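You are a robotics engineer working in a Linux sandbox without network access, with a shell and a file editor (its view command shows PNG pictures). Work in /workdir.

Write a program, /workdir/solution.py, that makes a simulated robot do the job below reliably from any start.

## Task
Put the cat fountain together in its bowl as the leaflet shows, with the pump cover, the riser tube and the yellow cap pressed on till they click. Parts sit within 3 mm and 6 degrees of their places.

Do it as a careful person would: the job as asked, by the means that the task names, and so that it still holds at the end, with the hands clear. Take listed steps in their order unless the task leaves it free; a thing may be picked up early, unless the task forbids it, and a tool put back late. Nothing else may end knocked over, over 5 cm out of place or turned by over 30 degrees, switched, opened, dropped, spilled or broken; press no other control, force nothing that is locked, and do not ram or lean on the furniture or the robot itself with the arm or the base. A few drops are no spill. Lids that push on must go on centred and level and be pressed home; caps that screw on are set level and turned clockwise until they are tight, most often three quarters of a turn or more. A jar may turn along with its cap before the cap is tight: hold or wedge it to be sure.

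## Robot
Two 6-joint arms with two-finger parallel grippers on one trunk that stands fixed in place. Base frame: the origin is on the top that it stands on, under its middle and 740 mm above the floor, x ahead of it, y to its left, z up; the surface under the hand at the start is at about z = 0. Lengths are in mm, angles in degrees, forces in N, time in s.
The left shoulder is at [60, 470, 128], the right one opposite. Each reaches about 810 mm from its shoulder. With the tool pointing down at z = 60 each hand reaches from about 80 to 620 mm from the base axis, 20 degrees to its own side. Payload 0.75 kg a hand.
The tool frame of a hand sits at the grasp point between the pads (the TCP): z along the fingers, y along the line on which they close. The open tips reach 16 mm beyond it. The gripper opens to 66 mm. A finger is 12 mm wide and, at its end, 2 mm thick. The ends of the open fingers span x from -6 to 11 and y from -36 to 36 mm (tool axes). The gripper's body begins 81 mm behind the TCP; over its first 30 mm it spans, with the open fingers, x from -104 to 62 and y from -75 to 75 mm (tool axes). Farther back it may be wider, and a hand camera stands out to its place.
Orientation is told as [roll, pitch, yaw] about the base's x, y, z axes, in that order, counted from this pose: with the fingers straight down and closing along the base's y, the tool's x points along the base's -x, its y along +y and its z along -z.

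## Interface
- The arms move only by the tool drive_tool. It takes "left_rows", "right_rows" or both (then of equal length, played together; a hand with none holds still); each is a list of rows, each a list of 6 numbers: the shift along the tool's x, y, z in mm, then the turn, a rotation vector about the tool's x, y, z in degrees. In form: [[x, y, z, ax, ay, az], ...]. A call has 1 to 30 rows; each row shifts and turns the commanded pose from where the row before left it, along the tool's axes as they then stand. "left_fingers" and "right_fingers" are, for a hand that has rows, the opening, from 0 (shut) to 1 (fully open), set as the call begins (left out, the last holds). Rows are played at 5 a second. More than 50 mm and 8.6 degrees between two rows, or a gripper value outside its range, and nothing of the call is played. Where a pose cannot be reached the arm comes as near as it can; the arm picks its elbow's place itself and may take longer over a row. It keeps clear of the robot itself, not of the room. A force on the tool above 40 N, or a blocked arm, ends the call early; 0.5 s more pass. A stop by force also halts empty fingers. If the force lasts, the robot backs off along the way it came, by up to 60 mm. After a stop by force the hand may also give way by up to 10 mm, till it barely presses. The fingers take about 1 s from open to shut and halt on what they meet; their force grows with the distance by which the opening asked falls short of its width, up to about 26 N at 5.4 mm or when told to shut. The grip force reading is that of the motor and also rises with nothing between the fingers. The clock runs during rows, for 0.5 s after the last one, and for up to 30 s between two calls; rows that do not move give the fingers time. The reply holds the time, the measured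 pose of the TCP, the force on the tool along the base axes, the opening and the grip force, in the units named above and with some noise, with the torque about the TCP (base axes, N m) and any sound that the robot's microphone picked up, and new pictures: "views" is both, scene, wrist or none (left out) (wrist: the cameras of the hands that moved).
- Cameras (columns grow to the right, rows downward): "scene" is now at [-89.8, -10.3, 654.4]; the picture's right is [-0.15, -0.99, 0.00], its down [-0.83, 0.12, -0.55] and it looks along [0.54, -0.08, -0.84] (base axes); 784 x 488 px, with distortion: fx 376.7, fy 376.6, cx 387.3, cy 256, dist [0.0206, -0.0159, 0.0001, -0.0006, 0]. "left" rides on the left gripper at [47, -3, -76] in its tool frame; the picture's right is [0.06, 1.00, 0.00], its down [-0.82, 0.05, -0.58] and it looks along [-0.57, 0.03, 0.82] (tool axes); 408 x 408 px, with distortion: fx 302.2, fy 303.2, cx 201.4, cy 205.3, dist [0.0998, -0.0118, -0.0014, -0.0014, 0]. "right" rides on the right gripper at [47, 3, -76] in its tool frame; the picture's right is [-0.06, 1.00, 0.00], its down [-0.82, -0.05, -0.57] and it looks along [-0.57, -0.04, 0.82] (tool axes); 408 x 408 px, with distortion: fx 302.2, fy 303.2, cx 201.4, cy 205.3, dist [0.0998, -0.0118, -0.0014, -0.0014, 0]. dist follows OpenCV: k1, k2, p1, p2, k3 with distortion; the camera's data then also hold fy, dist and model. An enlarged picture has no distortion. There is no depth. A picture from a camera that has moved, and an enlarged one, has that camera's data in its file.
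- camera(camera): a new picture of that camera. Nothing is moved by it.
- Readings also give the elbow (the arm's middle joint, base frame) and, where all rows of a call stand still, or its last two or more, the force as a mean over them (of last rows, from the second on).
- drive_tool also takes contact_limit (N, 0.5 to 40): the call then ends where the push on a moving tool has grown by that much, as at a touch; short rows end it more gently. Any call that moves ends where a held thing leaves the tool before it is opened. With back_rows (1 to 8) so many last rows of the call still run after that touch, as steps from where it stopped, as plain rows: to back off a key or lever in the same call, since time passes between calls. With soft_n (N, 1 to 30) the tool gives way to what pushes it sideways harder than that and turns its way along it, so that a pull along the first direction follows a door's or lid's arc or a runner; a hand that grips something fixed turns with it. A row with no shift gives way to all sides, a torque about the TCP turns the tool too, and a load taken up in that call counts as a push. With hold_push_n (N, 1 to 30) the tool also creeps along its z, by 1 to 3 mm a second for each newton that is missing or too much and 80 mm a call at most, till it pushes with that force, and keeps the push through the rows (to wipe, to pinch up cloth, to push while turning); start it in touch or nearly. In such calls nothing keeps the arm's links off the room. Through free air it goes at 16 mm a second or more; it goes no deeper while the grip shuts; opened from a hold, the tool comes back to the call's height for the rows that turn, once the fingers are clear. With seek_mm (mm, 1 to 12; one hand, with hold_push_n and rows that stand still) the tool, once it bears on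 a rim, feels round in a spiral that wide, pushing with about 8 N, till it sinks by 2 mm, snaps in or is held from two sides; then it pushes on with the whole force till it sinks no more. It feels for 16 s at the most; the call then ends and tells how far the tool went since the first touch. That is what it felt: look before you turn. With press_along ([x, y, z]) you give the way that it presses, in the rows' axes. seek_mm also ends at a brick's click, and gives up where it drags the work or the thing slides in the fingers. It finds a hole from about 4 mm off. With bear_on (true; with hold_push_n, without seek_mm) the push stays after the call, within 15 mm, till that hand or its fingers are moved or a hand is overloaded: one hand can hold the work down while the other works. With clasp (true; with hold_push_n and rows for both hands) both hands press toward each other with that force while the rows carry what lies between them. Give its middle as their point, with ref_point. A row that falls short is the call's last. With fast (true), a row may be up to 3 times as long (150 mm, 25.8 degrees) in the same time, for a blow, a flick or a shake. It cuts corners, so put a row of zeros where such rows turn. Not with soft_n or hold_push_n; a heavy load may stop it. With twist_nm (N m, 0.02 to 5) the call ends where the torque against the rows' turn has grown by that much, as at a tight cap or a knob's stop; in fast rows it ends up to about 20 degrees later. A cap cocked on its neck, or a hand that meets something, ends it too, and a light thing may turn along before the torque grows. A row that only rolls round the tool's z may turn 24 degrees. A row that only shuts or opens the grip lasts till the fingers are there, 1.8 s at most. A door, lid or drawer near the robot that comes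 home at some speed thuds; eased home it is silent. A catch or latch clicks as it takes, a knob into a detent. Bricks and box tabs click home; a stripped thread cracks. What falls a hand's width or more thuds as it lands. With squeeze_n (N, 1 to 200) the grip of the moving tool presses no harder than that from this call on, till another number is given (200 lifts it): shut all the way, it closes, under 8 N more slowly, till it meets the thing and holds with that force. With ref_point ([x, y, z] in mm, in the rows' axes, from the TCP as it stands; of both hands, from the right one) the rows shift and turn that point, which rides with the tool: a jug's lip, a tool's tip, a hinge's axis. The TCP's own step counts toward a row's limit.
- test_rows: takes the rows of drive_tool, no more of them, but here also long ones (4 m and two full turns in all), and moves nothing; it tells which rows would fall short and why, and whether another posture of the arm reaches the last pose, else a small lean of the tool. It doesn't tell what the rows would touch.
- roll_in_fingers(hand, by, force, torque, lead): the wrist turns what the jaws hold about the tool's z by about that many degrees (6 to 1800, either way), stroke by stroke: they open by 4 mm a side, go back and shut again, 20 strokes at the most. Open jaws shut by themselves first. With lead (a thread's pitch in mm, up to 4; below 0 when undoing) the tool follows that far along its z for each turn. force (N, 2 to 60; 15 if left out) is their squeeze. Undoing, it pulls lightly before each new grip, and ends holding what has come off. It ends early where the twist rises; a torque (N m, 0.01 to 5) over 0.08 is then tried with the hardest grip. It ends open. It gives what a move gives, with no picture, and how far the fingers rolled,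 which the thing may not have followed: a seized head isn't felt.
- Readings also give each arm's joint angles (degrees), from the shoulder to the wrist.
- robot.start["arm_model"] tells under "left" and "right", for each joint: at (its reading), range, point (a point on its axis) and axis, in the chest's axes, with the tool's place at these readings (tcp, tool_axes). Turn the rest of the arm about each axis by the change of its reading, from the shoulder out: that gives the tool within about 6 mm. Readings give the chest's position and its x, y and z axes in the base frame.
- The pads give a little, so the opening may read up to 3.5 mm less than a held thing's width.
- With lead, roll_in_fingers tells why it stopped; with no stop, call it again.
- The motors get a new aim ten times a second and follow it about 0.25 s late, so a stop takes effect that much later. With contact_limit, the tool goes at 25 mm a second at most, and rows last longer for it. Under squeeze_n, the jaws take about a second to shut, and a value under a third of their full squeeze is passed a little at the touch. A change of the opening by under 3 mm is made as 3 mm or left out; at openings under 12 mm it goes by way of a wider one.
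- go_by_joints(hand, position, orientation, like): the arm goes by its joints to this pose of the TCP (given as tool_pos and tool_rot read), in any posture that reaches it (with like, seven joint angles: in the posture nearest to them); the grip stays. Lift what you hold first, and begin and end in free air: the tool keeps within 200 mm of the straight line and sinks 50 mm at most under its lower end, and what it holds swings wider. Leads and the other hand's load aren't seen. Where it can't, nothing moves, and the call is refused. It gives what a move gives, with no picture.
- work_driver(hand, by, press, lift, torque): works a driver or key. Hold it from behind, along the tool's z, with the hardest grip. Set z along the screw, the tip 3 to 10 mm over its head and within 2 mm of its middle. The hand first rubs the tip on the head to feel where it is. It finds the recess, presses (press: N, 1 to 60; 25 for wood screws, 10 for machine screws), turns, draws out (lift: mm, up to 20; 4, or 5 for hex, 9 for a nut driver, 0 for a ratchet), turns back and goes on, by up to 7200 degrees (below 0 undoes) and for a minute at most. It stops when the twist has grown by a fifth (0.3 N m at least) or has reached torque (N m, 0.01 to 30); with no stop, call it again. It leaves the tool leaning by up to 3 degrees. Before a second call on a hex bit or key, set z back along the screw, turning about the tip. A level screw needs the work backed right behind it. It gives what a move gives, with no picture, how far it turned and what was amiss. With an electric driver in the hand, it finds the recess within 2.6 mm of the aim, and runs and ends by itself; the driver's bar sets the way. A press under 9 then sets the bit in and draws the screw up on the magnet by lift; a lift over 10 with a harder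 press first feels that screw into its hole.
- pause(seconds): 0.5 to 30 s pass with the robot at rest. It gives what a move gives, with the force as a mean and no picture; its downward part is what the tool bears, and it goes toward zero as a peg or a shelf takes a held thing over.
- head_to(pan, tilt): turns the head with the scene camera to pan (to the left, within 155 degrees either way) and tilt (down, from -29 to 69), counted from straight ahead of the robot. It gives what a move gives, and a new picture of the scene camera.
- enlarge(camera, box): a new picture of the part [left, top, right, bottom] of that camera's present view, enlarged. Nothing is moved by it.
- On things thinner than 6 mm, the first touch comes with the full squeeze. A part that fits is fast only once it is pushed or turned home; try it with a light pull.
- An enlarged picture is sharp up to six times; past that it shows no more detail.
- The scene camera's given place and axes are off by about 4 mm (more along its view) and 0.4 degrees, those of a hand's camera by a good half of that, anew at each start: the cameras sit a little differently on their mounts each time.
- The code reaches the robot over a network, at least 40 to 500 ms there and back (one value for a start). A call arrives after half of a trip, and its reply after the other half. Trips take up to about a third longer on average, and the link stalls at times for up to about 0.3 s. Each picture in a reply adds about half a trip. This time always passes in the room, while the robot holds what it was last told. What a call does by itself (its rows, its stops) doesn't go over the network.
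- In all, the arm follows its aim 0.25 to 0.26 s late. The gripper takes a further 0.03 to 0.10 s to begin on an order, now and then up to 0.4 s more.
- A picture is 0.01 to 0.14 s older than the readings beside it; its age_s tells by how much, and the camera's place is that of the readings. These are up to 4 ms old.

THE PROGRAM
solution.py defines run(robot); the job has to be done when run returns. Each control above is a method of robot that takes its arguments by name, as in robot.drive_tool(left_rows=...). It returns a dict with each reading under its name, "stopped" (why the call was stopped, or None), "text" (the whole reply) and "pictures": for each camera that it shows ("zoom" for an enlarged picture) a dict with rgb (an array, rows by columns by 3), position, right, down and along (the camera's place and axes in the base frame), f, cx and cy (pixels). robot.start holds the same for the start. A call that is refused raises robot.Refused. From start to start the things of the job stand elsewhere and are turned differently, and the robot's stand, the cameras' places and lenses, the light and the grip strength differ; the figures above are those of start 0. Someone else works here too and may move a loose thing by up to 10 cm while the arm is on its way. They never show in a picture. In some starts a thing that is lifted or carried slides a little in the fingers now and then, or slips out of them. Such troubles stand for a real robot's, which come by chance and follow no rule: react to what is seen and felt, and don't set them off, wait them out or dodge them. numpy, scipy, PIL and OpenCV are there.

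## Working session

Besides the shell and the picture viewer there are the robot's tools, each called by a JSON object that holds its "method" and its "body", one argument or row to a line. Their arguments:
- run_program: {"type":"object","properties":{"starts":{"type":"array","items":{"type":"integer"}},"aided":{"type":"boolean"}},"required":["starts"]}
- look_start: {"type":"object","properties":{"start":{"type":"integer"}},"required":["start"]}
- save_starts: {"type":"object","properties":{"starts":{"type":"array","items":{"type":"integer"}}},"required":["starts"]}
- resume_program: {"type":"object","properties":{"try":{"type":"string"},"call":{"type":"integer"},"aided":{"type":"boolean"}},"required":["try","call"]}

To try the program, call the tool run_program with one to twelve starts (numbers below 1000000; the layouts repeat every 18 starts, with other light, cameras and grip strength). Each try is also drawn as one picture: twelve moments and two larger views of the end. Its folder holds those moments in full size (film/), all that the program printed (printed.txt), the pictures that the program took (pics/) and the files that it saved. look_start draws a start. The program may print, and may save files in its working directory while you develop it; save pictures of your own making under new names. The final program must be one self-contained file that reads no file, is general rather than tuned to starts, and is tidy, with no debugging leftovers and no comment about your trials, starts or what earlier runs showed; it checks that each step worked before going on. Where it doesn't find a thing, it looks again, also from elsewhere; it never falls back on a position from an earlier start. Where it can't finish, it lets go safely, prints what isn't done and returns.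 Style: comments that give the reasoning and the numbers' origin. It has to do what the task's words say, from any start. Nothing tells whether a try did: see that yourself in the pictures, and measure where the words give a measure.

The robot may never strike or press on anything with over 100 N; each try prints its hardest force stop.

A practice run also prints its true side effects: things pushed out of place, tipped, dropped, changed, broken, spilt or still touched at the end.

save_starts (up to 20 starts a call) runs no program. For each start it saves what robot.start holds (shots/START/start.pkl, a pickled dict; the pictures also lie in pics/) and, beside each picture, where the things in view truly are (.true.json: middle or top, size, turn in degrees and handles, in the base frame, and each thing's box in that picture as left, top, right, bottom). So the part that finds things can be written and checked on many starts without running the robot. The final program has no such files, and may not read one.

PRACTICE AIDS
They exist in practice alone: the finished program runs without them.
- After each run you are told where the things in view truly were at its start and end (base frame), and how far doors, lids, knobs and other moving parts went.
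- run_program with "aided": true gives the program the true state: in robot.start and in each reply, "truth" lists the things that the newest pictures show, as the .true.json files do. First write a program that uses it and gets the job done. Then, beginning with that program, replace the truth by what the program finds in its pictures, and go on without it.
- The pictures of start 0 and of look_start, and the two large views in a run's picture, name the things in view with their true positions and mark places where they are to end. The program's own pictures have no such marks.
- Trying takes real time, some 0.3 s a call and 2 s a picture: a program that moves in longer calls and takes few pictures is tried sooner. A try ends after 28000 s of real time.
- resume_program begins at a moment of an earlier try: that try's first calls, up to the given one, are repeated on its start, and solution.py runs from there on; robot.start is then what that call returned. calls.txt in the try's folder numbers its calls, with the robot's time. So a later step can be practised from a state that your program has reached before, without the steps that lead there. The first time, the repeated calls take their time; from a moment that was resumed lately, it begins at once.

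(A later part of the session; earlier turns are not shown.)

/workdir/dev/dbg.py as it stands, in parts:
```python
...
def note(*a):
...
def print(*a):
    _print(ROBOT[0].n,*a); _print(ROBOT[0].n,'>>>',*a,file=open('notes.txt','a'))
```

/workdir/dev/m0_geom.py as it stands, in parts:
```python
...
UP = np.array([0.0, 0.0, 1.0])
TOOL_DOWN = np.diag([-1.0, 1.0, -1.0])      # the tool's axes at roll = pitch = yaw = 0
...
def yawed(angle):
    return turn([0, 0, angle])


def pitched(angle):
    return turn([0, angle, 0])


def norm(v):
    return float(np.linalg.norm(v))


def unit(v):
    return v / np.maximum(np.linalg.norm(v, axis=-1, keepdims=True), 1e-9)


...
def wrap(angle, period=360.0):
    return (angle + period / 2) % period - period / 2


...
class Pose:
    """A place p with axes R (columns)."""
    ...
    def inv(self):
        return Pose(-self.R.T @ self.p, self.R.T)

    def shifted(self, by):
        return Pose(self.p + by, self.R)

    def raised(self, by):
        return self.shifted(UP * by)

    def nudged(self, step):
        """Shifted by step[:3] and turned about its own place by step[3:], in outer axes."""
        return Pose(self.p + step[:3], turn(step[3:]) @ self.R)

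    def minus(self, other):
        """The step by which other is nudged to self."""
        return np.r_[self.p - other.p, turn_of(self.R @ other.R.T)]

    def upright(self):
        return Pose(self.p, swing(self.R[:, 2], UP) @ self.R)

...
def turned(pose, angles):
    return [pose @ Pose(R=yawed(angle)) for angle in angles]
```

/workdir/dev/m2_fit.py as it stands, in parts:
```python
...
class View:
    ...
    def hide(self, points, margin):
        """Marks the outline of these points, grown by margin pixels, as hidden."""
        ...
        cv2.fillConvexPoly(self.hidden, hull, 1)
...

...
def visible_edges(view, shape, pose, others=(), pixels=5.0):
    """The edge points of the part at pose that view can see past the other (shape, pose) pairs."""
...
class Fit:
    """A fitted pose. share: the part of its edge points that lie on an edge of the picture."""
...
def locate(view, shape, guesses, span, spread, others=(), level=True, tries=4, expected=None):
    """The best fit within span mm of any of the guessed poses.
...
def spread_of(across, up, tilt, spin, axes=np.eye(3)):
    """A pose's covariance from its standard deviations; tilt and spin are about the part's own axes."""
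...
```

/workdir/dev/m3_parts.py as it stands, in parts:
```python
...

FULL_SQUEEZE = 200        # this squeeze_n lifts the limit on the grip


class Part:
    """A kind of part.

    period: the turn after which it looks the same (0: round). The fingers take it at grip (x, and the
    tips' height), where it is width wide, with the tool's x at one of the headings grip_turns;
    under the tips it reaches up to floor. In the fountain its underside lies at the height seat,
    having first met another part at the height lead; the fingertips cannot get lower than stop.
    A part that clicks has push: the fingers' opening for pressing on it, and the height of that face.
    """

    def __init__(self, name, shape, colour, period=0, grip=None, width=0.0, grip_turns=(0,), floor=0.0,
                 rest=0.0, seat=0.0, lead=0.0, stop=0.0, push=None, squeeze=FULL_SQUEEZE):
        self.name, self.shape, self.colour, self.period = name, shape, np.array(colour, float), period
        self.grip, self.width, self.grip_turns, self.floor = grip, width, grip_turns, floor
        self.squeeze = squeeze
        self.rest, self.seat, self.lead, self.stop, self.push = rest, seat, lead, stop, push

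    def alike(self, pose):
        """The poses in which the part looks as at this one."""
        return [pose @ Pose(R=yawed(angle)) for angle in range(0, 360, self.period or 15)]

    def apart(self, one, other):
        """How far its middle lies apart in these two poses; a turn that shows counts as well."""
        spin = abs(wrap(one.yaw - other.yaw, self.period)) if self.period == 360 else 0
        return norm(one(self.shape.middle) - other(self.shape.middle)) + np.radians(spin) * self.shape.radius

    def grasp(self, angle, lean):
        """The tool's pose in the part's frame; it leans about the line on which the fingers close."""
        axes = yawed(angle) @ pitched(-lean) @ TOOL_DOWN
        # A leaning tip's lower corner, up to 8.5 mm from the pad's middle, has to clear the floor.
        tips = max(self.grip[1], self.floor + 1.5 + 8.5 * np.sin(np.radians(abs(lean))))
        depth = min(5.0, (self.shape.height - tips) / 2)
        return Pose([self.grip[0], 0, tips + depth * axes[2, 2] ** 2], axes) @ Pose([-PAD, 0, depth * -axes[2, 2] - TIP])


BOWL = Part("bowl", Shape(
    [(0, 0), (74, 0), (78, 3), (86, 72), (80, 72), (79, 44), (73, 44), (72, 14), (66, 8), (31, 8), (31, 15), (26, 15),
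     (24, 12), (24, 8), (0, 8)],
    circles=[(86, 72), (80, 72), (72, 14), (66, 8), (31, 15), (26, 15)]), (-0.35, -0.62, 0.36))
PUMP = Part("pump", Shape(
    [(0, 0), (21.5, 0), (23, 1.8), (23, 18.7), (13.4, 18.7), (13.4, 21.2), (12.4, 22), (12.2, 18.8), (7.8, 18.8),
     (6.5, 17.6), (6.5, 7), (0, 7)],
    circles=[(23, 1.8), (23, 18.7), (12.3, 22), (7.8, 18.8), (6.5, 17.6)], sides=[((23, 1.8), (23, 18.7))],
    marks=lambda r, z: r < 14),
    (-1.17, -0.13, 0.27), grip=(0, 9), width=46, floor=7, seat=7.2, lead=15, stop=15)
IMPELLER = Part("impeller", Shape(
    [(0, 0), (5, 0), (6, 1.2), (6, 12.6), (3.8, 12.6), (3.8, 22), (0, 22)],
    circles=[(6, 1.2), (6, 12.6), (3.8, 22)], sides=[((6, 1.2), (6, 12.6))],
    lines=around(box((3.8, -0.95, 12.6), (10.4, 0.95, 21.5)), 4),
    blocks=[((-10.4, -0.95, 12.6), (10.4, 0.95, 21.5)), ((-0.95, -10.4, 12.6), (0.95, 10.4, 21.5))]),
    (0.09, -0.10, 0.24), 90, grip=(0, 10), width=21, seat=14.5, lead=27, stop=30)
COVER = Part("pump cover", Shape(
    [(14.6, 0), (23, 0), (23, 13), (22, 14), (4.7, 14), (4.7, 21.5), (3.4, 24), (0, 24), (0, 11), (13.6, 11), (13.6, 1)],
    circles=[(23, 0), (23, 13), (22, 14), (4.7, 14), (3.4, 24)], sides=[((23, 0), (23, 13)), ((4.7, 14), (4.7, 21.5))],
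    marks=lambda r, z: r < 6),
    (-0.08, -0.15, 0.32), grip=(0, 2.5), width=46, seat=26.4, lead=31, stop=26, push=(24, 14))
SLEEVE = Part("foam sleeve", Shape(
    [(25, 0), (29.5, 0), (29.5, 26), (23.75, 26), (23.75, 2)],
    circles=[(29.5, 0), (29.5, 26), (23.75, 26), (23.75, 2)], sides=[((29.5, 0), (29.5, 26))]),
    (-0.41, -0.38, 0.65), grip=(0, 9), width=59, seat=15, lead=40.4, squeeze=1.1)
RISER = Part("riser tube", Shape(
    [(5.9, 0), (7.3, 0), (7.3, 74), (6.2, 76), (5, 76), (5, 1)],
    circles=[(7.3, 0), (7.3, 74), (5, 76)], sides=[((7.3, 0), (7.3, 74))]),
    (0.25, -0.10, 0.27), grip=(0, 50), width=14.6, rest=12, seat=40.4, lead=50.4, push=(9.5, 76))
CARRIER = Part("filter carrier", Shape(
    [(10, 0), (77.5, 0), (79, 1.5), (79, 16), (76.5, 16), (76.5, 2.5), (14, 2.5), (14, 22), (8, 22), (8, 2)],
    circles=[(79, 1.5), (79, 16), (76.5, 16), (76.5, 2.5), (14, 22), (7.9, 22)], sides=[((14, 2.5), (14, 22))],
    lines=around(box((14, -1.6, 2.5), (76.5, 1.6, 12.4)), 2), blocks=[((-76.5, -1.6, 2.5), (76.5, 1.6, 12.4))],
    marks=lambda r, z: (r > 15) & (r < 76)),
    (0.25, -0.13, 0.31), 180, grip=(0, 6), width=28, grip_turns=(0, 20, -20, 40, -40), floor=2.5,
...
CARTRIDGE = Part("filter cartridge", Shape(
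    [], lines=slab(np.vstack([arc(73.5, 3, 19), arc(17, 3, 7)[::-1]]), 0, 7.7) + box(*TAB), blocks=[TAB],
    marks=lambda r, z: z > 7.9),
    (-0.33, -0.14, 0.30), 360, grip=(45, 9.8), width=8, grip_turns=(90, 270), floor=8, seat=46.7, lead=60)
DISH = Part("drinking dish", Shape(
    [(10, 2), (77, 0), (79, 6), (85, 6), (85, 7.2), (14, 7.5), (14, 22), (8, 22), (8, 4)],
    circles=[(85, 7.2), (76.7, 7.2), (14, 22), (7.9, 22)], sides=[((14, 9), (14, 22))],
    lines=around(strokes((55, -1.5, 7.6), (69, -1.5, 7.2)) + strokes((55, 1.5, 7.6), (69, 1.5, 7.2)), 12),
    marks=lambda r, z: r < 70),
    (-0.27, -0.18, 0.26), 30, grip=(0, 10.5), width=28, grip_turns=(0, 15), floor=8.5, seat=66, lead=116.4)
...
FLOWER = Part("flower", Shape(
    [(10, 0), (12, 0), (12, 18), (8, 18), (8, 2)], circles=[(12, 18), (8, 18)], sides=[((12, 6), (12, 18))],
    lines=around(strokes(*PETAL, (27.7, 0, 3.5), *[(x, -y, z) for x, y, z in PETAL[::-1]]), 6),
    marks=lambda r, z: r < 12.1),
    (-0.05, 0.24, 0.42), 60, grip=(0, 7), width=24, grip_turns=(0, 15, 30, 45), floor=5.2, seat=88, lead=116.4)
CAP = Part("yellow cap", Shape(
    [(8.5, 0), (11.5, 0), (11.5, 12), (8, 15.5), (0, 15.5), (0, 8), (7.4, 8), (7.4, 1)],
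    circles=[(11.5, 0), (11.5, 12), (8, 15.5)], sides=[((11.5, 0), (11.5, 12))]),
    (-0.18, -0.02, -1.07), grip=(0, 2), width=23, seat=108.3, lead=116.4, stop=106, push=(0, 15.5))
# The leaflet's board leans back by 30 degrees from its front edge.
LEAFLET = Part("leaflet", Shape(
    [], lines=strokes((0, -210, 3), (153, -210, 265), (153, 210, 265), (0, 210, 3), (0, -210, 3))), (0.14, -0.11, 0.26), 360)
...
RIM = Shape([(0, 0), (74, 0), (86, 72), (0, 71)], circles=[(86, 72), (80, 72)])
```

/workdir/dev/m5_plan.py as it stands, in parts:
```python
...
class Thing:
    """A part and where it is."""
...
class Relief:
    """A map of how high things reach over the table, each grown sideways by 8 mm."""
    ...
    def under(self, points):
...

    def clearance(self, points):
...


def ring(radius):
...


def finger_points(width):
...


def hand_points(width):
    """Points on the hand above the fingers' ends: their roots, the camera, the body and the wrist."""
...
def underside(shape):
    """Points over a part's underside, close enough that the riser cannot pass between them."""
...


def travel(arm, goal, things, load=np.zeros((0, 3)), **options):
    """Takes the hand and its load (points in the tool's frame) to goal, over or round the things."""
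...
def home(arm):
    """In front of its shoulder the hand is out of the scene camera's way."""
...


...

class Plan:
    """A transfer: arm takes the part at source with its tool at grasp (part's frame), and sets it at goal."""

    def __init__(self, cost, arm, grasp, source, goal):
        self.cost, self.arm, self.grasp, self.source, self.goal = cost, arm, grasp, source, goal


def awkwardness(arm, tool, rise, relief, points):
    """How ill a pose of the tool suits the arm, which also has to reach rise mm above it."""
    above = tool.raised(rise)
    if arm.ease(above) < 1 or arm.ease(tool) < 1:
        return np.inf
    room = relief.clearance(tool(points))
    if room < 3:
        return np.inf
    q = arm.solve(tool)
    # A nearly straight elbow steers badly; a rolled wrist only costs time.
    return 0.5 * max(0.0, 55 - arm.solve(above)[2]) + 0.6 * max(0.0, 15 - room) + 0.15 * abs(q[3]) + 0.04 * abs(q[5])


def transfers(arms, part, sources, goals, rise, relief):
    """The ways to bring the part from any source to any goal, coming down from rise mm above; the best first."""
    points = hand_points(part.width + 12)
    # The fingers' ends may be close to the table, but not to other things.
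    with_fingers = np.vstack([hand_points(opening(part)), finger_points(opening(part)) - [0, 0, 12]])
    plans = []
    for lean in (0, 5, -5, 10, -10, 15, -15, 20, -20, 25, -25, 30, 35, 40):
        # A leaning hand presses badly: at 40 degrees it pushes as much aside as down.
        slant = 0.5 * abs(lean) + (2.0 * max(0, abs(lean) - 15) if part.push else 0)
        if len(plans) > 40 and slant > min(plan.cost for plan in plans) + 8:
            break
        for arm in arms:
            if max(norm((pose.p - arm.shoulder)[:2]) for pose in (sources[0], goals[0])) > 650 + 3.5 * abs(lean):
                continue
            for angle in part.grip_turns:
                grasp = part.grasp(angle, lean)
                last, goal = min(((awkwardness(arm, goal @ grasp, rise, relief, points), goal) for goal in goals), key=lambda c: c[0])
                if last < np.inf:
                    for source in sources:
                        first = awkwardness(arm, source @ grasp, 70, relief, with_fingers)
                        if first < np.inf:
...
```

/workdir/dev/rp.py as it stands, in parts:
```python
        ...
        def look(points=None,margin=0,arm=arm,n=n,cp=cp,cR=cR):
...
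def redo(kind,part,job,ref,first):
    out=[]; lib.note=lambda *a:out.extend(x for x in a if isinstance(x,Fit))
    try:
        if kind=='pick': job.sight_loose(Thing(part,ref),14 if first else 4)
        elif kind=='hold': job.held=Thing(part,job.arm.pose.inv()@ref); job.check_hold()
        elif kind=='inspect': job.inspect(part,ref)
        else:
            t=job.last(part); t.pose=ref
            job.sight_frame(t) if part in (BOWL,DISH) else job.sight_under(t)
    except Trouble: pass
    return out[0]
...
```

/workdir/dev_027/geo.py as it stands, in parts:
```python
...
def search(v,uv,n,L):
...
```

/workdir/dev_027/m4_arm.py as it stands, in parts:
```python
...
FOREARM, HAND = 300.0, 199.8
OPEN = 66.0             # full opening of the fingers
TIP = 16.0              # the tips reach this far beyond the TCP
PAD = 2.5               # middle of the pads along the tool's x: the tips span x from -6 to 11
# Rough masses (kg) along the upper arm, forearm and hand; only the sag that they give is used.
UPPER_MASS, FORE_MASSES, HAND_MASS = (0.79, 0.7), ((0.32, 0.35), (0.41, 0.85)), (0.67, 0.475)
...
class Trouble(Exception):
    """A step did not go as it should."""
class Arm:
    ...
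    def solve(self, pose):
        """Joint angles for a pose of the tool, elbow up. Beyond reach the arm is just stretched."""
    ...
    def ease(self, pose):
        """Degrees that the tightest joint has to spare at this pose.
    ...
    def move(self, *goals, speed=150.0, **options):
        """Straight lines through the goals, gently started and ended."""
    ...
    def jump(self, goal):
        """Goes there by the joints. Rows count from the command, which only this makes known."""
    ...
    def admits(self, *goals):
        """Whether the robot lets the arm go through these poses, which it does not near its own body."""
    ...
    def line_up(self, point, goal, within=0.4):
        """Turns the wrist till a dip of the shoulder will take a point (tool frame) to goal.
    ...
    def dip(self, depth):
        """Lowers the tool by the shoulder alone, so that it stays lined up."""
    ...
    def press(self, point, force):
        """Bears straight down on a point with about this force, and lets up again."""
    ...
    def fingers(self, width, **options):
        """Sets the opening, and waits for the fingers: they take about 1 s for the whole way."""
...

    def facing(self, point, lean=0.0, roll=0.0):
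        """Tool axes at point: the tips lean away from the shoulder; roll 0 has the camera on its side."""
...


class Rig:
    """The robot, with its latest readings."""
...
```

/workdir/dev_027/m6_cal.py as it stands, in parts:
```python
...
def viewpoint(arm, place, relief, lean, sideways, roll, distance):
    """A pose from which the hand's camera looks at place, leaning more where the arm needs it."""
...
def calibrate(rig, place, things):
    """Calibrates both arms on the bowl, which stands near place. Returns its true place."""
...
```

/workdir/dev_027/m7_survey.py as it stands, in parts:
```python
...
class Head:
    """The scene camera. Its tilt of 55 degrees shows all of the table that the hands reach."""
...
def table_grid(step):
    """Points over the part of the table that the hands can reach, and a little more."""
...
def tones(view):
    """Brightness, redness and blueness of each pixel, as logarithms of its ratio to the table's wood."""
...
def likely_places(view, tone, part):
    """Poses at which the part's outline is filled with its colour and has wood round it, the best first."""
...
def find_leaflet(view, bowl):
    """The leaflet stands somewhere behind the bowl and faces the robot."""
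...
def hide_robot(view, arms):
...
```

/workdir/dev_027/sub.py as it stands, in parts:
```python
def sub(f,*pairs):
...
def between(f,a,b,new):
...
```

```bash
cd /workdir/dev; cat > /tmp/p.py <<'E'
from sub import *
between('m3_parts.py',"class Part:","BOWL = Part(",'''class Part:
    """A kind of part.

    period: the turn after which it looks the same (0: round). The fingers take it at grip (x, and the
    tips' height), where it is width wide, with the tool's x at one of the headings grip_turns;
    under the tips it reaches up to floor. In the fountain its underside lies at the height seat,
    having first met another part at the height lead; the fingertips cannot get lower than stop.
    push: the fingers' opening for pressing on its top, and that top's height.
    waist: the height at which it is held to stand it up again, if it can be.
    """

    def __init__(self, name, shape, colour, period=0, grip=None, width=0.0, grip_turns=(0,), floor=0.0, rest=0.0,
                 seat=0.0, lead=0.0, stop=0.0, clicks=False, push=None, waist=None, squeeze=FULL_SQUEEZE):
        self.name, self.shape, self.colour, self.period = name, shape, np.array(colour, float), period
        self.grip, self.width, self.grip_turns, self.floor = grip, width, grip_turns, floor
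        self.rest, self.seat, self.lead, self.stop = rest, seat, lead, stop
        self.clicks, self.push, self.waist, self.squeeze = clicks, push, waist, squeeze

    def alike(self, pose):
        """The poses in which the part looks as at this one."""
        return turned(pose, range(0, 360, self.period or 15))

    def apart(self, one, other):
        """How far its middle lies apart in these two poses; a cartridge's turn counts as well."""
        spin = abs(wrap(one.yaw - other.yaw)) if self.period == 360 else 0
        return norm(one(self.shape.middle) - other(self.shape.middle)) + np.radians(spin) * self.shape.radius

    def resting(self, spot, axes):
        """The pose with these axes in which its middle is over the spot and its lowest corner at the spot's height."""
        return Pose(spot - np.r_[axes[:2] @ self.shape.middle, (self.shape.corners @ axes[2]).min()], axes)

    def grasps(self, source, goal):
        """The tool's poses in the part's frame for bringing it from source to goal, with their costs, the best first."""
        if source.tilt > OVERTURNED:
            return [(0.3 * abs(more), self.waist_grasp((source.tilt + goal.tilt) / 2 + more, roll, (source.tilt, goal.tilt)))
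                    for more in (0, 4, -4, 8, -8, 15, -15, 25, -25) for roll in (0, 180)]
        # A leaning hand presses badly: at 40 degrees it pushes as much aside as down.
        return [(0.5 * abs(lean) + 2.0 * self.clicks * max(0, abs(lean) - 15) + 0.05 * abs(wrap(angle, 90)), self.grasp(angle, lean))
                for lean in (0, 5, -5, 10, -10, 15, -15, 20, -20, 25, -25, 30, -30, 35, -35, 40) for angle in self.grip_turns]

    def grasp(self, angle, lean):
        """A grasp from above that leans about the line on which the fingers close."""
        axes = yawed(angle) @ pitched(-lean) @ TOOL_DOWN
        # A leaning tip's lower corner, up to 8.5 mm from the pad's middle, has to clear the floor.
        tips = max(self.grip[1], self.floor + 1.5 + 8.5 * np.sin(np.radians(abs(lean))))
        depth = min(5.0, (self.shape.height - tips) / 2)
        return Pose([self.grip[0], 0, tips + depth * axes[2, 2] ** 2], axes) @ Pose([-PAD, 0, depth * -axes[2, 2] - TIP])

    def waist_grasp(self, lean, roll, tilts):
        """A grasp at any lean whose tips clear the table when the part lies at each of these tilts."""
        tool = Pose([0, 0, self.waist], pitched(-lean) @ yawed(roll) @ TOOL_DOWN) @ Pose([-PAD, 0, 6 - TIP])
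        for tilt in tilts:
            up = pitched(-tilt) @ UP
            short = (self.shape.corners @ up).min() + 1.5 - (tool(finger_points(self.width)) @ up).min()
            tool = tool.shifted(up * max(short, 0))
        return tool


''')
sub('m3_parts.py',
("FULL_SQUEEZE = 200        # this squeeze_n lifts the limit on the grip\n","FULL_SQUEEZE = 200      # this squeeze_n lifts the limit on the grip\nOVERTURNED = 50         # a part tilted by more cannot be taken in the usual way\n"),
("seat=7.2, lead=15, stop=15)","seat=7.2, lead=15, stop=15, waist=10)"),
("stop=26, push=(24, 14)","stop=26, clicks=True, push=(24, 14), waist=8"),
("circles=[(23, 0), (23, 13), (22, 14), (4.7, 14), (3.4, 24)], sides","circles=[(14.6, 0), (13.6, 11), (23, 0), (23, 13), (22, 14), (4.7, 14), (3.4, 24)],\n    sides"),
("((4.7, 14), (4.7, 21.5))],\n    marks=lambda r, z: r < 6),","((4.7, 14), (4.7, 21.5))], marks=lambda r, z: r < 15),"),
("lead=50.4, push=(9.5, 76)","lead=50.4, clicks=True, waist=50"),
("stop=106, push=(0, 15.5)","stop=106, clicks=True, push=(0, 15.5), waist=7"),
("circles=[(11.5, 0), (11.5, 12), (8, 15.5)]","circles=[(8.5, 0), (7.4, 8), (11.5, 0), (11.5, 12), (8, 15.5)]"),
("grip=(0, 9), width=59, seat=15, lead=40.4, squeeze=1.1)","grip=(26.6, 18), width=5.75, grip_turns=(90, 270), seat=15, lead=40.4, stop=40.4, squeeze=6)"),
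("SLEEVE = Part(","# Gripped across, the foam gets too oval for the cover, so it is taken by its wall.\nSLEEVE = Part("),
("seat=46.7, lead=60)","seat=46.7, lead=66)"))
between('m5_plan.py',"class Plan:",None,'''class Plan:
    """A transfer: arm takes the part at source with its tool at grasp (part's frame), and sets it at goal."""

    def __init__(self, cost, arm, grasp, source, goal, opening):
        self.cost, self.arm, self.grasp, self.source, self.goal, self.opening = cost, arm, grasp, source, goal, opening


def awkwardness(arm, tool, rise, relief, points):
    """How ill a pose of the tool suits the arm, which also has to reach rise mm above it."""
    above = tool.raised(rise)
    if arm.ease(above) < 1 or arm.ease(tool) < 1:
        return np.inf
    room = relief.clearance(tool(points))
    if room < 3:
        return np.inf
    q = arm.solve(tool)
    # A camera tells distance worst. If it looks from aside, that error is sideways, where it matters.
    oblique = np.degrees(np.arccos(-tool.R[2] @ SIGHT))
    # A nearly straight elbow steers badly; a rolled wrist only costs time.
    return (0.5 * max(0.0, 55 - arm.solve(above)[2]) + 0.6 * max(0.0, 15 - room) + max(0.0, oblique - 45)
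            + 0.15 * abs(q[3]) + 0.04 * abs(q[5]))


def crowding(part, tool, relief):
    """A cost for how near the open fingers come to other things, and the best opening.

    The relief is 8 mm wider than the things, so a low cost means little room, not yet a touch.
    """
    options = []
    for cost, spare in ((0, 22), (6, 9)):
        opening = min(part.width + spare, OPEN)
        points = tool(np.vstack([finger_points(opening), finger_points(part.width) * [0.3, 1, 1]]))
        overlap = np.maximum(relief.under(points) - points[:, 2] - 8, 0).sum()
        options.append((cost + 0.5 * overlap if overlap < 120 and points[:, 2].min() > -4 else np.inf, opening))
    return min(options)


def transfers(arms, part, sources, goals, rise, relief):
    """The ways to bring the part from any source to any goal, coming down from rise mm above; the best first."""
    closed, opened = hand_points(part.width + 12), hand_points(min(part.width + 22, OPEN))
    plans = []
    for slant, grasp in part.grasps(sources[0], goals[0]):
        if len(plans) > 40 and slant > min(plan.cost for plan in plans) + 8:
            break
        for arm in arms:
            last, goal = min(((awkwardness(arm, goal @ grasp, rise, relief, closed), goal) for goal in goals), key=lambda c: c[0])
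            for source in sources if last < np.inf else ():
                first = awkwardness(arm, source @ grasp, 70, relief, opened)
                crowd, opening = crowding(part, source @ grasp, relief) if first < np.inf else (np.inf, 0)
                if crowd < np.inf:
                    plans.append(Plan(slant + 0.5 * first + crowd + last, arm, grasp, source, goal, opening))
    return sorted(plans, key=lambda plan: plan.cost)


''')
sub('m4_arm.py',("# Rough masses","SIGHT = unit(np.array([-0.57, 0.0, 0.82]))      # the hand camera's line of sight in the tool's axes\n# Rough masses"),
("        above","        above") if False else ("OPEN = 66.0","OPEN = 66.0"))
sub('m5_plan.py',("""    above = tool.raised(rise)
    if arm.ease(above) < 1 or""","""    above = tool.raised(rise)
    if norm(above.p - HAND * above.R[:, 2] - arm.shoulder) > 2 * FOREARM or arm.ease(above) < 1 or"""))
E
PYTHONPATH=. python3 /tmp/p.py; cat > m8_job.py <<'E'
# ----------------------------------------------------------------------------
# The job
# ----------------------------------------------------------------------------

# The leaflet's order, and for each part the one in the fountain by which it is lined up.
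STEPS = [(PUMP, BOWL), (IMPELLER, PUMP), (COVER, PUMP), (SLEEVE, COVER), (RISER, COVER), (CARRIER, RISER),
         (CARTRIDGE, CARRIER), (CARTRIDGE, CARRIER), (DISH, RISER), (FLOWER, RISER), (CAP, RISER)]
CLEAR, PLAUSIBLE = 0.5, 0.33        # shares of a right fit are 0.45 to 0.9, those of a wrong one up to 0.3


def measure(arm, shape, pose, spread, span, steps, others=()):
    """Fits a shape near pose to a close picture of the arm's camera.

    steps: lists of nudges to the pose to start from; a list is tried only if those before it fit badly.
    """
    view = arm.look(pose(shape.corners), span + 8)
    best = Fit(pose)
    for step in steps:
        fit = locate(view, shape, [pose.nudged(nudge) for nudge in step], span, spread,
                     [other.solid for other in others], level=False, tries=4 + len(step) // 20, expected=pose)
        best = max(best, fit, key=lambda fit: fit.merit)
        if best.merit > CLEAR:
            break
    return best


def nudges(way, shifts, yaws=(0,), tilts=((0, 0, 0),)):
    return [np.r_[way * shift, np.add(tilt, UP * yaw)] for shift in shifts for yaw in yaws for tilt in tilts]


def yaws_of(part, most):
    """Turns of up to most degrees, in steps that move the part's rim by 3 mm at most."""
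    step = min(170 / part.shape.radius, 5.0)
    count = int(min(most, part.period / 2) / step + 0.5)
    return np.arange(-count, count + 1) * step


def leaning(angle):
    return [(0, 0, 0)] + list(ring(angle)[::3])


def attitudes(part, tilts, yaw):
    """Axes in which a part that fell with this yaw may lie at these tilts."""
    yaws = yaw + np.arange(0, min(part.period, 90), 5) - min(part.period, 90) // 2
    return [yawed(way) @ pitched(tilt) @ yawed(spin) for tilt in tilts
            for way in np.linspace(0, 360, 1 + int(36 * np.sin(np.radians(tilt))), endpoint=False)
            for spin in (yaws - way if part.period else [0])]


class Job:
    def __init__(self, robot):
        self.rig = Rig(robot)
        self.head = Head(self.rig)
        self.loose = []         # things that are not fitted
        self.built = []         # the bowl, and the parts that are fitted in it
        self.rim = None         # the bowl's pose as the scene camera sees it
        self.holder = None      # where the riser stands on its holder
        self.arm = None         # the arm at work
        self.held = None        # the thing in its fingers, in the tool's frame
        self.released = None    # the pose in which this step's part last left the fingers
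        self.snaps = 0          # the clicks heard before this step

    @property
    def things(self):
        return self.loose + self.built

    @property
    def steps_left(self):
        return STEPS[max(len(self.built) - 1, 0):]

    @property
    def clicked(self):
        return self.rig.snaps > self.snaps

    def last(self, part):
        return [thing for thing in self.built if thing.part is part][-1]

    def lying(self, part):
        return [thing for thing in self.loose if thing.part is part]

    def missing(self, part):
        return len(self.lying(part)) < sum(step[0] is part for step in self.steps_left)

    def park(self):
        for arm in self.rig.arms:
            park(arm, self.things)

    def choose(self, arm):
        """Sets this arm to work; the other makes way."""
        if self.arm not in (None, arm):
            park(self.arm, self.things)
        self.arm = arm

    def go(self, arm, goal):
        """Takes this arm to goal with what it holds."""
        self.choose(arm)
        load = self.held.pose(underside(self.held.part.shape)) if self.held else np.zeros((0, 3))
        travel(arm, goal, self.things, load)
        arm.jump(goal)

    # Looking from afar

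    def prepare(self):
        """Finds the things, and calibrates the arms and the scene camera on the bowl."""
        for arm in self.rig.arms:
            arm.jump(home(arm))
        self.head.error = np.zeros(3)
        self.loose = search(self.head, [BOWL] + [part for part, _ in STEPS], [])
        if not self.lying(BOWL) or not self.lying(LEAFLET):
            raise Trouble("the bowl and the leaflet are not in sight")
        bowl = self.lying(BOWL)[0]
        before = self.rim_near(bowl.pose, 8, spread_of(5, 3, 0.3, 0.01))
        place = calibrate(self.rig, bowl.pose.p * [1, 1, 0], self.things)
        if norm(self.rim_near(before, 8).p - before.p) > 1.5:
            raise Trouble("the bowl was moved during the calibration")
        self.head.error = place - before.p
        self.rim = Pose(place, before.R)
        for thing in self.loose:
            thing.pose = thing.pose.shifted(self.head.error)
        self.loose.remove(bowl)
        self.built = [Thing(BOWL, Pose(place))]
        self.holder = next((thing.pose.p for thing in self.lying(RISER)), None)

    def rim_near(self, pose, span, spread=spread_of(5, 0.1, 0.05, 0.01)):
        """The bowl's pose by its rim, as the scene camera sees it. While an arm hides it, nothing is learnt."""
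        view = self.head.look(pose(RIM.corners), span + 80)
        hide_robot(view, self.rig.arms)
        if self.held:
            view.hide((self.arm.pose @ self.held.pose)(self.held.part.shape.corners), 4)
        if len(visible_edges(view, RIM, pose)[0]) < 50:
            return pose
        fit = locate(view, RIM, [pose], span, spread, tries=4 + span // 8, expected=pose)
        note("rim", fit, pose)
        if fit.share < 0.25:
            raise Trouble("the bowl is not where it was")
        return fit.pose

    def check_bowl(self):
        if norm((self.rim_near(self.rim, 10).p - self.rim.p)[:2]) > 3:
            raise Trouble("the bowl is not where it was")

    def shift_fountain(self, by):
        for thing in self.built:
            thing.pose = thing.pose.shifted(by)

    def survey(self):
        """Finds the bowl and the loose parts afresh."""
        self.park()
        # A wide picture is too coarse to tell the rim from the carrier's edge, so a close one follows.
        shift = (self.rim_near(self.rim_near(self.rim, 130), 10).p - self.rim.p) * [1, 1, 0]
        if norm(shift) > 3:
            self.rim = self.rim.shifted(shift)
            self.shift_fountain(shift)
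        parts = [part for part, _ in self.steps_left]
        # From here an overturned part may pass for an upright one, so one that was handled is left to retrieve.
        wanted = [part for part in parts if not (self.released and part is parts[0])]
        before, self.loose = self.loose, find_leaflet(self.head.look(), self.built[0]) or self.lying(LEAFLET)
        self.loose += search(self.head, wanted, self.things)
        # A hand's camera may have measured the earlier poses more exactly, or where this camera cannot see.
        for old in before:
            same = [new for new in self.lying(old.part) if old.part.apart(new.pose, old.pose) < 12]
            if same:
                same[0].pose = old.pose
            elif self.missing(old.part):
                self.loose.append(old)

    def look_around(self, part):
        """Seeks a part with the hands' cameras: first behind the bowl, where the scene camera cannot see."""
        bowl = self.built[0].pose.p
        spots = [(bowl + [130, 0, 0], arm) for arm in self.rig.arms]
        spots += [(arm.shoulder * [1, 1, 0] + yawed(arm.side * azimuth) @ [radius, 0, 0], arm) for arm in self.rig.arms
                  for radius, azimuth in ((480, 0), (480, 35), (450, 75), (250, 60), (250, 0))]
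        for spot, arm in spots:
            pose = viewpoint(arm, spot, Relief(self.things), -5, 0, 0, 300)
            if pose is not None:
                self.go(arm, pose)
                self.loose += search(arm, [part], self.things)
                if not self.missing(part):
                    return
        raise Trouble(f"the {part.name} is nowhere to be seen")

    def retrieve(self, part):
        """Seeks a part that has left the fingers: where that was, where its colour shows, and in the bowl."""
        view = self.head.look()
        hide_robot(view, self.rig.arms)
        tone = tones(view)
        for thing in self.things:
            view.hide(thing.pose(thing.part.shape.corners), 2)
        places = [pose(part.shape.middle) for pose in [self.released] + likely_places(view, tone, part)[:2]]
        best, seen = Fit(self.released), []
        for place in places + [self.built[0].pose.p]:
            if best.share < 0.62 and all(norm((place - other)[:2]) > 45 for other in seen):
                seen.append(place)
                best = max(best, self.examine(part, place * [1, 1, 0]), key=lambda fit: fit.share)
        if best.share > 0.42:
            self.loose.append(Thing(part, best.pose))

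    # Looking closely

    def examine(self, part, place):
        """The best fit of the part within 70 mm of a place: also on top of other things, tilted or overturned."""
        shape = part.shape
        top = max([0] + [thing.pose(thing.part.shape.corners)[:, 2].max() for thing in self.things if thing.part is not LEAFLET
                         and norm((thing.pose(thing.part.shape.middle) - place)[:2]) < 50 + shape.radius + thing.part.shape.radius])
        for arm in sorted(self.rig.arms, key=lambda arm: norm(place - arm.shoulder)):
            pose = viewpoint(arm, place + UP * (0.7 * top - 30), Relief(self.things), -15, 0, 0, 190 + shape.radius / 2)
            if pose is not None:
                break
        else:
            return Fit(self.released)
        self.go(arm, pose)
        view = arm.look(place + UP * top / 2, 70 + shape.radius)
        for thing in self.things:
            if thing.part is part:
                view.hide(thing.pose(shape.corners), 0)
        solids, fit = [thing.solid for thing in self.built], Fit(self.released)
        for tilts in [(0, 90, 180), (12, 24, 152, 166)] if part.waist else [(0,), (12, 24)]:
            if fit.share < 0.62:
                guesses = [part.resting(place + UP * level, axes) for axes in attitudes(part, tilts, self.released.yaw)
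                           for level in np.arange(0, top + 1, 8)]
                fit = max(fit, locate(view, shape, guesses, 70, spread_of(5, 5, 4, 4), solids, tries=40), key=lambda fit: fit.share)
                note("examine", part.name, fit, fit.pose.p, round(fit.pose.tilt))
        return self.sight_near(part, fit.pose, 6, [nudges(self.sight_line(fit.pose), (-6, -3, 0, 3, 6), yaws_of(part, 4), leaning(4))])

    def sight_line(self, pose):
        return unit(pose.p - (self.arm.pose @ self.arm.mount).p)

    def sight_near(self, part, pose, span, steps, spread=(5, 4, 2, 4), label="near"):
        """Fits a part that is not yet fitted."""
        spread = spread_of(*spread[:3], spread[3] if part.period else 0.01, pose.R)
        fit = measure(self.arm, part.shape, pose, spread, span, steps, self.built)
        note(label, part.name, fit, pose)
        return fit

    def sight_loose(self, thing, span):
        part, way = thing.part, self.sight_line(thing.pose)
        steps = [nudges(way, (-4, 0, 4), yaws_of(part, 6)), nudges(way, (-12, -8, 0, 8, 12), yaws_of(part, 25))]
        fit = self.sight_near(part, thing.pose, span, steps if span > 4 else [nudges(way, (0,))], (5, 4, 0.7, 4), "pick")
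        if fit.share < PLAUSIBLE:
            self.loose.remove(thing)
            raise Trouble(f"the {part.name} is not where it was")
        thing.pose = fit.pose.upright() if fit.pose.tilt < 3 else fit.pose

    def check_hold(self):
        """Measures how the part sits in the fingers: it may have slid or turned in them."""
        arm, part = self.arm, self.held.part
        tilts = [arm.pose.R[:, 1] * angle for angle in (0, -5, 5, -10, 10, -16, 16)]
        steps = [nudges(-UP, (0, 3, 6, -3)), nudges(-UP, (0, 4, 8, 12, -4), yaws_of(part, 8), tilts)]
        fit = self.sight_near(part, arm.pose @ self.held.pose, 4, steps, (2, 3, 2, 2), "hold")
        if fit.share < 0.3:
            raise Trouble(f"the {part.name} does not sit in the fingers")
        self.held.pose = arm.pose.inv() @ fit.pose

    def inspect(self, part, seat):
        """The pose in which the part has come to rest."""
        steps = [nudges(UP, (0,), yaws_of(part, 4 if part is CARTRIDGE else 45)),
                 nudges(UP, (0, 4, 8, 13, -4), yaws_of(part, 6), leaning(10))]
        fit = self.sight_near(part, seat, 4, steps, (2, 1.5, 2, 3), "inspect")
        if fit.share < PLAUSIBLE:
            raise Trouble(f"the {part.name} is not to be seen in its place")
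        return fit.pose

    def remeasure(self, thing, spread, span, steps):
        fit = measure(self.arm, thing.part.shape, thing.pose, spread, span, steps, [other for other in self.built if other is not thing])
        note("sight", thing.part.name, fit, thing.pose)
        if fit.share < PLAUSIBLE:
            raise Trouble(f"the {thing.part.name} is not where it was")
        return fit.pose

    def sight_frame(self, frame):
        """Takes the whole fountain to be where the hand's camera sees this thing of it."""
        steps = [nudges(self.sight_line(frame.pose), (-2.5, 0, 2.5), yaws_of(frame.part, most)) for most in (0, 15)]
        pose = self.remeasure(frame, spread_of(3, 2, 0.3, 2 if frame.part.period else 0.01), 6, steps)
        self.shift_fountain(pose(frame.part.shape.middle) - frame.pose(frame.part.shape.middle))

    def sight_under(self, under):
        """The pump has play in the bowl, and the riser on it may lean by 3 degrees."""
        part = under.part
        steps = [nudges(UP, (0,), yaws_of(part, most), leaning(2.5)[:None if part is RISER else 1]) for most in (2, 90)]
        under.pose.p[2] = self.built[0].pose.p[2] + part.seat
        under.pose = self.remeasure(under, spread_of(1.5, 0.4, 2 if part is RISER else 0.5, 2 if part.period else 0.01), 4, steps)

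    def sight(self, plan, part, under):
        """Measures the fountain from where the hand will be with the part, so that the arm's errors cancel.

        Returns the part's seat, and its pose as it first meets the thing under.
        """
        self.check_bowl()
        self.go(plan.arm, (plan.goal @ plan.grasp).raised(self.rise(part) if part is CARTRIDGE else part.lead - part.seat + 20))
        # A wide thing tells its distance best: that is the bowl, till the dish covers it.
        self.sight_frame(self.last(DISH if part in (FLOWER, CAP) else BOWL))
        if under.part is not BOWL:
            self.sight_under(under)
        seat = min(self.seats(part), key=lambda seat: abs(wrap(seat.yaw - plan.goal.yaw)))
        entry = seat.raised(part.lead - part.seat)
        if part is not CARTRIDGE:
            entry.p[:2] = under.pose([0, 0, under.part.shape.height])[:2]
        # The carrier and the dish end in the middle of the bowl; the others stay on what they met.
        return seat if part in (CARRIER, DISH) else entry.raised(part.seat - part.lead), entry

    # Planning

    def seats(self, part):
        """The poses that are right for the part."""
        place = self.built[0].pose.p + UP * part.seat
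        if part is CARTRIDGE:
            # Half a millimetre out from the rib leaves it the same play all round.
            sides = [Pose(place, yawed(self.last(CARRIER).pose.yaw + angle)) @ Pose([0.6, 0, 0]) for angle in (90, 270)]
            taken = [thing.pose.yaw for thing in self.built if thing.part is CARTRIDGE]
            return [side for side in sides if all(abs(wrap(side.yaw - yaw)) > 90 for yaw in taken)]
        if part in (DISH, FLOWER):
            # As on the leaflet, the slots are in line with the rib and the petals with the slots.
            yaw = self.last(CARRIER if part is DISH else DISH).pose.yaw
            return turned(Pose(place), yaw + np.arange(0, 360, 30))
        return turned(Pose(place), range(0, 360, 15))

    def rise(self, part):
        """How far above its seat a part has to come in: over the rim, or over the riser."""
        top = max(thing.pose.p[2] + thing.part.shape.height for thing in self.built)
        return max(part.lead + 20, top + 14) - part.seat

    def relief_without(self, thing):
        return Relief([other for other in self.things if other is not thing])

    def plan(self, thing, goals, rise=50):
        plans = transfers(self.rig.arms, thing.part, thing.part.alike(thing.pose), goals, rise, self.relief_without(thing))
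        return next(filter(self.allows, plans[:60]), None)

    def allows(self, plan):
        """Asks the robot about picks near its trunk or the arm's base."""
        arm, tool = plan.arm, plan.source @ plan.grasp
        if norm(tool.p[:2]) > 230 and norm((tool.p - arm.shoulder)[:2]) > 230:
            return True
        self.choose(arm)
        out = unit((tool.p - arm.shoulder) * [1, 1, 0])
        before = Pose(arm.shoulder + 260 * out + UP * 80, tool.R)
        # Each pose is tried 4 mm to the worse, for the survey is not exact.
        worse = -4 * (unit(tool.p * [1, 1, 0]) if norm(tool.p[:2]) < 230 else out)
        return arm.admits(before, tool.raised(60).shifted(worse), tool.shifted(worse))

    def bare_places(self, thing, near, tilt=0.0, apart=55):
        """For ten spots of bare table with room for the thing and the fingers, the nearest first, its poses there."""
        relief, room = self.relief_without(thing), max(thing.part.shape.radius, thing.part.shape.height / 2) + 22
        spots = table_grid(20.0).reshape(-1, 3)
        disc = np.vstack([ring(radius) for radius in np.arange(room, 0, -12)])
        bare = (relief.under(spots[:, None] + disc).max(1) == 0) & (spots[:, 0] > 100) & (np.abs(spots[:, 1]) < 620 - room)
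        if self.holder is not None:
            # The holder is as pale as the table and may be turned any way: it reaches 84 mm from the riser.
            bare &= np.linalg.norm((spots - self.holder)[:, :2], axis=1) > 84 + room
        chosen = []
        for spot in sorted(spots[bare], key=lambda spot: norm(spot - near)):
            if len(chosen) < 10 and all(norm(spot - other) > apart for other in chosen):
                chosen.append(spot)
        return [[thing.part.resting(spot, yawed(way) @ pitched(tilt)) for way in range(0, 360, 15)] for spot in chosen]

    def relay(self, thing, goals, rise, apart=55):
        """The first half of the best way to the goals by a stop on the table, and a cost for all of it."""
        part, relief, options = thing.part, self.relief_without(thing), []
        tilt = thing.pose.tilt if thing.pose.tilt > OVERTURNED else 0
        for stops in self.bare_places(thing, np.array([220.0, 0, 0]), tilt, apart):
            costs = {}
            for plan in transfers(self.rig.arms, part, stops, goals, rise, relief):
                costs.setdefault(plan.source, plan.cost)
            good = [pose for stop in costs if costs[stop] < min(costs.values()) + 6 for pose in part.alike(stop)[:1 if tilt else None]]
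            first = good and self.plan(thing, good[:48])
            if first:
                # Only the second half needs to be exact; the stop itself counts for 12.
                options.append((0.3 * first.cost + 12 + min(costs.values()), first))
        return min(options, key=lambda option: option[0], default=(np.inf, None))

    # Handling

    def pick(self, plan, thing):
        """Takes the thing and lifts it."""
        arm, part, thing.pose = plan.arm, thing.part, plan.source
        tool = thing.pose @ plan.grasp
        clear = thing.pose(part.shape.corners)[:, 2].max() - tool(finger_points(part.width))[:, 2].min() + 12
        self.go(arm, tool.raised(clear + 35))
        self.sight_loose(thing, 14)
        plan.source = thing.pose
        if not self.allows(plan):
            raise Trouble(f"the {part.name} is too near the robot for this grip")
        arm.move((thing.pose @ plan.grasp).raised(clear), speed=80, width=plan.opening)
        self.sight_loose(thing, 4)
        tool = thing.pose @ plan.grasp
        arm.move(tool.raised(4), speed=40)
        arm.line_up(np.zeros(3), tool.p, within=0.8)
        arm.dip(arm.pose.p[2] - tool.p[2])
        arm.fingers(0, squeeze_n=part.squeeze)
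        note("grip", arm.pose.minus(tool)[:3], arm.width, part.width)
        self.loose.remove(thing)
        self.released = thing.pose
        # The pads give a little.
        if not -4 < arm.width - part.width < 3:
            raise Trouble(f"the fingers missed the {part.name}")
        self.held = Thing(part, arm.pose.inv() @ thing.pose)
        # Closing fingers bring the part to their middle.
        self.held.pose.p[1] -= self.held.pose([part.grip[0], 0, part.grip[1]])[1]
        arm.move(arm.pose.raised(25), speed=50)
        self.check_hold()

    def give_up_hold(self):
        if self.held:
            self.released, self.held = self.arm.pose @ self.held.pose, None

    def let_go(self):
        """Opens the fingers, only a little at first for the sake of what is beside them, and rises."""
        arm = self.arm
        self.give_up_hold()
        if not arm.command_known:
            arm.jump(arm.pose)
        arm.fingers(min(arm.width + 11, OPEN), squeeze_n=FULL_SQUEEZE)
        arm.move(arm.pose.raised(35), speed=50)
        arm.fingers(OPEN)

    def set_down(self, pose):
        """Puts the held part on the table."""
        arm, part, lift = self.arm, self.held.part, -1.5
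        self.go(arm, (pose @ self.held.pose.inv()).raised(40))
        try:
            self.check_hold()
        except Trouble:
            # It hangs lower than it was taken, by an amount that the camera cannot tell.
            lift = 8
        arm.move((pose @ self.held.pose.inv()).raised(lift), speed=30)
        self.loose.append(Thing(part, pose))
        self.let_go()
        return self.loose[-1]

    def stand_up(self, thing):
        """Rights an overturned part by quarter turns: the hand takes it leaning one way and sets it down leaning the other."""
        for _ in range(5):
            if thing.pose.tilt < OVERTURNED:
                return
            goals = sum(self.bare_places(thing, thing.pose.p * [1, 1, 0], 90 if thing.pose.tilt > 120 else 0, 110)[:6], [])
            plan = goals and (self.plan(thing, goals) or self.relay(thing, goals[::2], 50, 130)[1])
            if not plan:
                break
            note("TURN", plan.arm.hand, round(plan.cost), round(180 - plan.grasp.tilt), round(plan.goal.tilt), plan.goal.p)
            self.pick(plan, thing)
            thing = self.set_down(plan.goal)
        raise Trouble(f"the {thing.part.name} is overturned and cannot be stood up")

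    def lower(self, seat, entry):
        """Lines the held part up and lowers it toward its seat. Tells whether it went in."""
        arm, part, held = self.arm, self.held.part, self.held.pose
        tool, lead = seat @ held.inv(), part.lead - part.seat
        if min(arm.ease(tool), arm.ease(tool.raised(lead + 5))) < -3:
            raise Trouble(f"the {part.name} sits too badly in the fingers")

        def height():
            return (arm.pose @ held).p[2] - seat.p[2]

        point = part.shape.middle * [1, 1, 0]
        arm.move((entry @ held.inv()).raised(5), speed=30)
        miss = arm.line_up(held(point), entry(point))
        arm.dip(height() - lead + 3)
        note("lined up", round(miss, 1), (arm.pose @ held).minus(entry))
        # Where the fingertips would meet something first, the part falls the last few millimetres.
        tips = tool(finger_points(part.width))[:, 2].min() - (seat.p[2] - part.seat)
        end = max(-2.0, part.stop + 1 - tips)
        # The first 10 mm show whether it is in, at under 10 N if it is not.
        for stage in [lead - 10, end] if lead - 10 > end + 5 else [end]:
            arm.move(tool.shifted((entry.p - seat.p) * stage / lead), speed=25)
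            note("down", round(stage, 1), (arm.pose @ held).minus(seat), arm.force)
            if height() > max(stage, 0) + 4.5:
                return False
        return True

    def click(self, point, forces):
        """Presses ever harder on a point, till the click is heard."""
        for force in forces:
            if not self.clicked:
                self.arm.press(point, force)

    def insert(self, seat, entry):
        """Brings the held part to its seat and lets go."""
        arm, part = self.arm, self.held.part
        self.go(arm, (seat @ self.held.pose.inv()).raised(self.rise(part)))
        self.check_bowl()
        ahead = 2.0 * unit(arm.pose.R[:, 0] * [1, 1, 0])
        # What fails twice is likely mismeasured, and most so along the camera's line of sight.
        for shift in (0 * ahead, 0 * ahead, ahead, -ahead, np.cross(UP, ahead), np.cross(ahead, UP)):
            arm.move((entry @ self.held.pose.inv()).raised(20), speed=60)
            arm.jump(arm.pose)
            self.check_hold()
            if self.lower(seat.shifted(shift), entry.shifted(shift)):
                self.give_up_hold()
                if part.clicks:
                    # From about 25 N on a part slides up the fingers. The long riser has room for that,
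                    # and needs them round it to stay upright; the others are then pressed from above.
                    self.click(seat.p, (10, 17) if part.push else (10, 17, 24, 30, 35))
                return self.let_go()
        raise Trouble(f"the {part.name} does not go in")

    def push(self, thing):
        """Presses a part that sits on its place home, with the fingertips on its top."""
        part, (width, height) = thing.part, thing.part.push
        relief, options = self.relief_without(thing), []
        for arm in self.rig.arms:
            for lean in range(0, 36, 5):
                for roll in (0, 45, -45, 90, -90):
                    axes = arm.facing(thing.pose.p, lean, roll)
                    # Leaning tips touch with their lower corner.
                    point = np.array([PAD - 6 * np.tanh(20 * axes[2, 0]), 0, TIP])
                    tool = Pose(thing.pose([0, 0, height]), axes) @ Pose(-point)
                    options.append((lean + awkwardness(arm, tool, 40, relief, hand_points(OPEN)), arm, tool, point))
        cost, arm, tool, point = min(options, key=lambda option: option[0])
        if cost == np.inf:
            raise Trouble(f"no hand can press on the {part.name}")
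        self.go(arm, tool.raised(40))
        thing.pose = self.inspect(part, thing.pose)
        top = thing.pose([0, 0, height])
        tool = tool.shifted(top - tool(point))
        arm.move(tool.raised(part.shape.height - height + 15), speed=60, width=width)
        arm.move(tool.raised(6), speed=30)
        miss = arm.line_up(point, top)
        arm.dip(arm.pose(point)[2] - top[2] + 3)
        note("push", arm.hand, round(cost), round(miss, 1), arm.pose(point) - top, arm.force)
        self.click(top, (19, 26, 32, 36))
        self.let_go()
        thing.pose = self.inspect(part, thing.pose)

    def sits(self, thing, above=4.5, tilt=4.5):
        """Whether the thing is in its place. The seats leave under 3 mm of play; the rest is for the camera's errors."""
        seat = min(self.seats(thing.part), key=lambda seat: thing.part.apart(thing.pose, seat))
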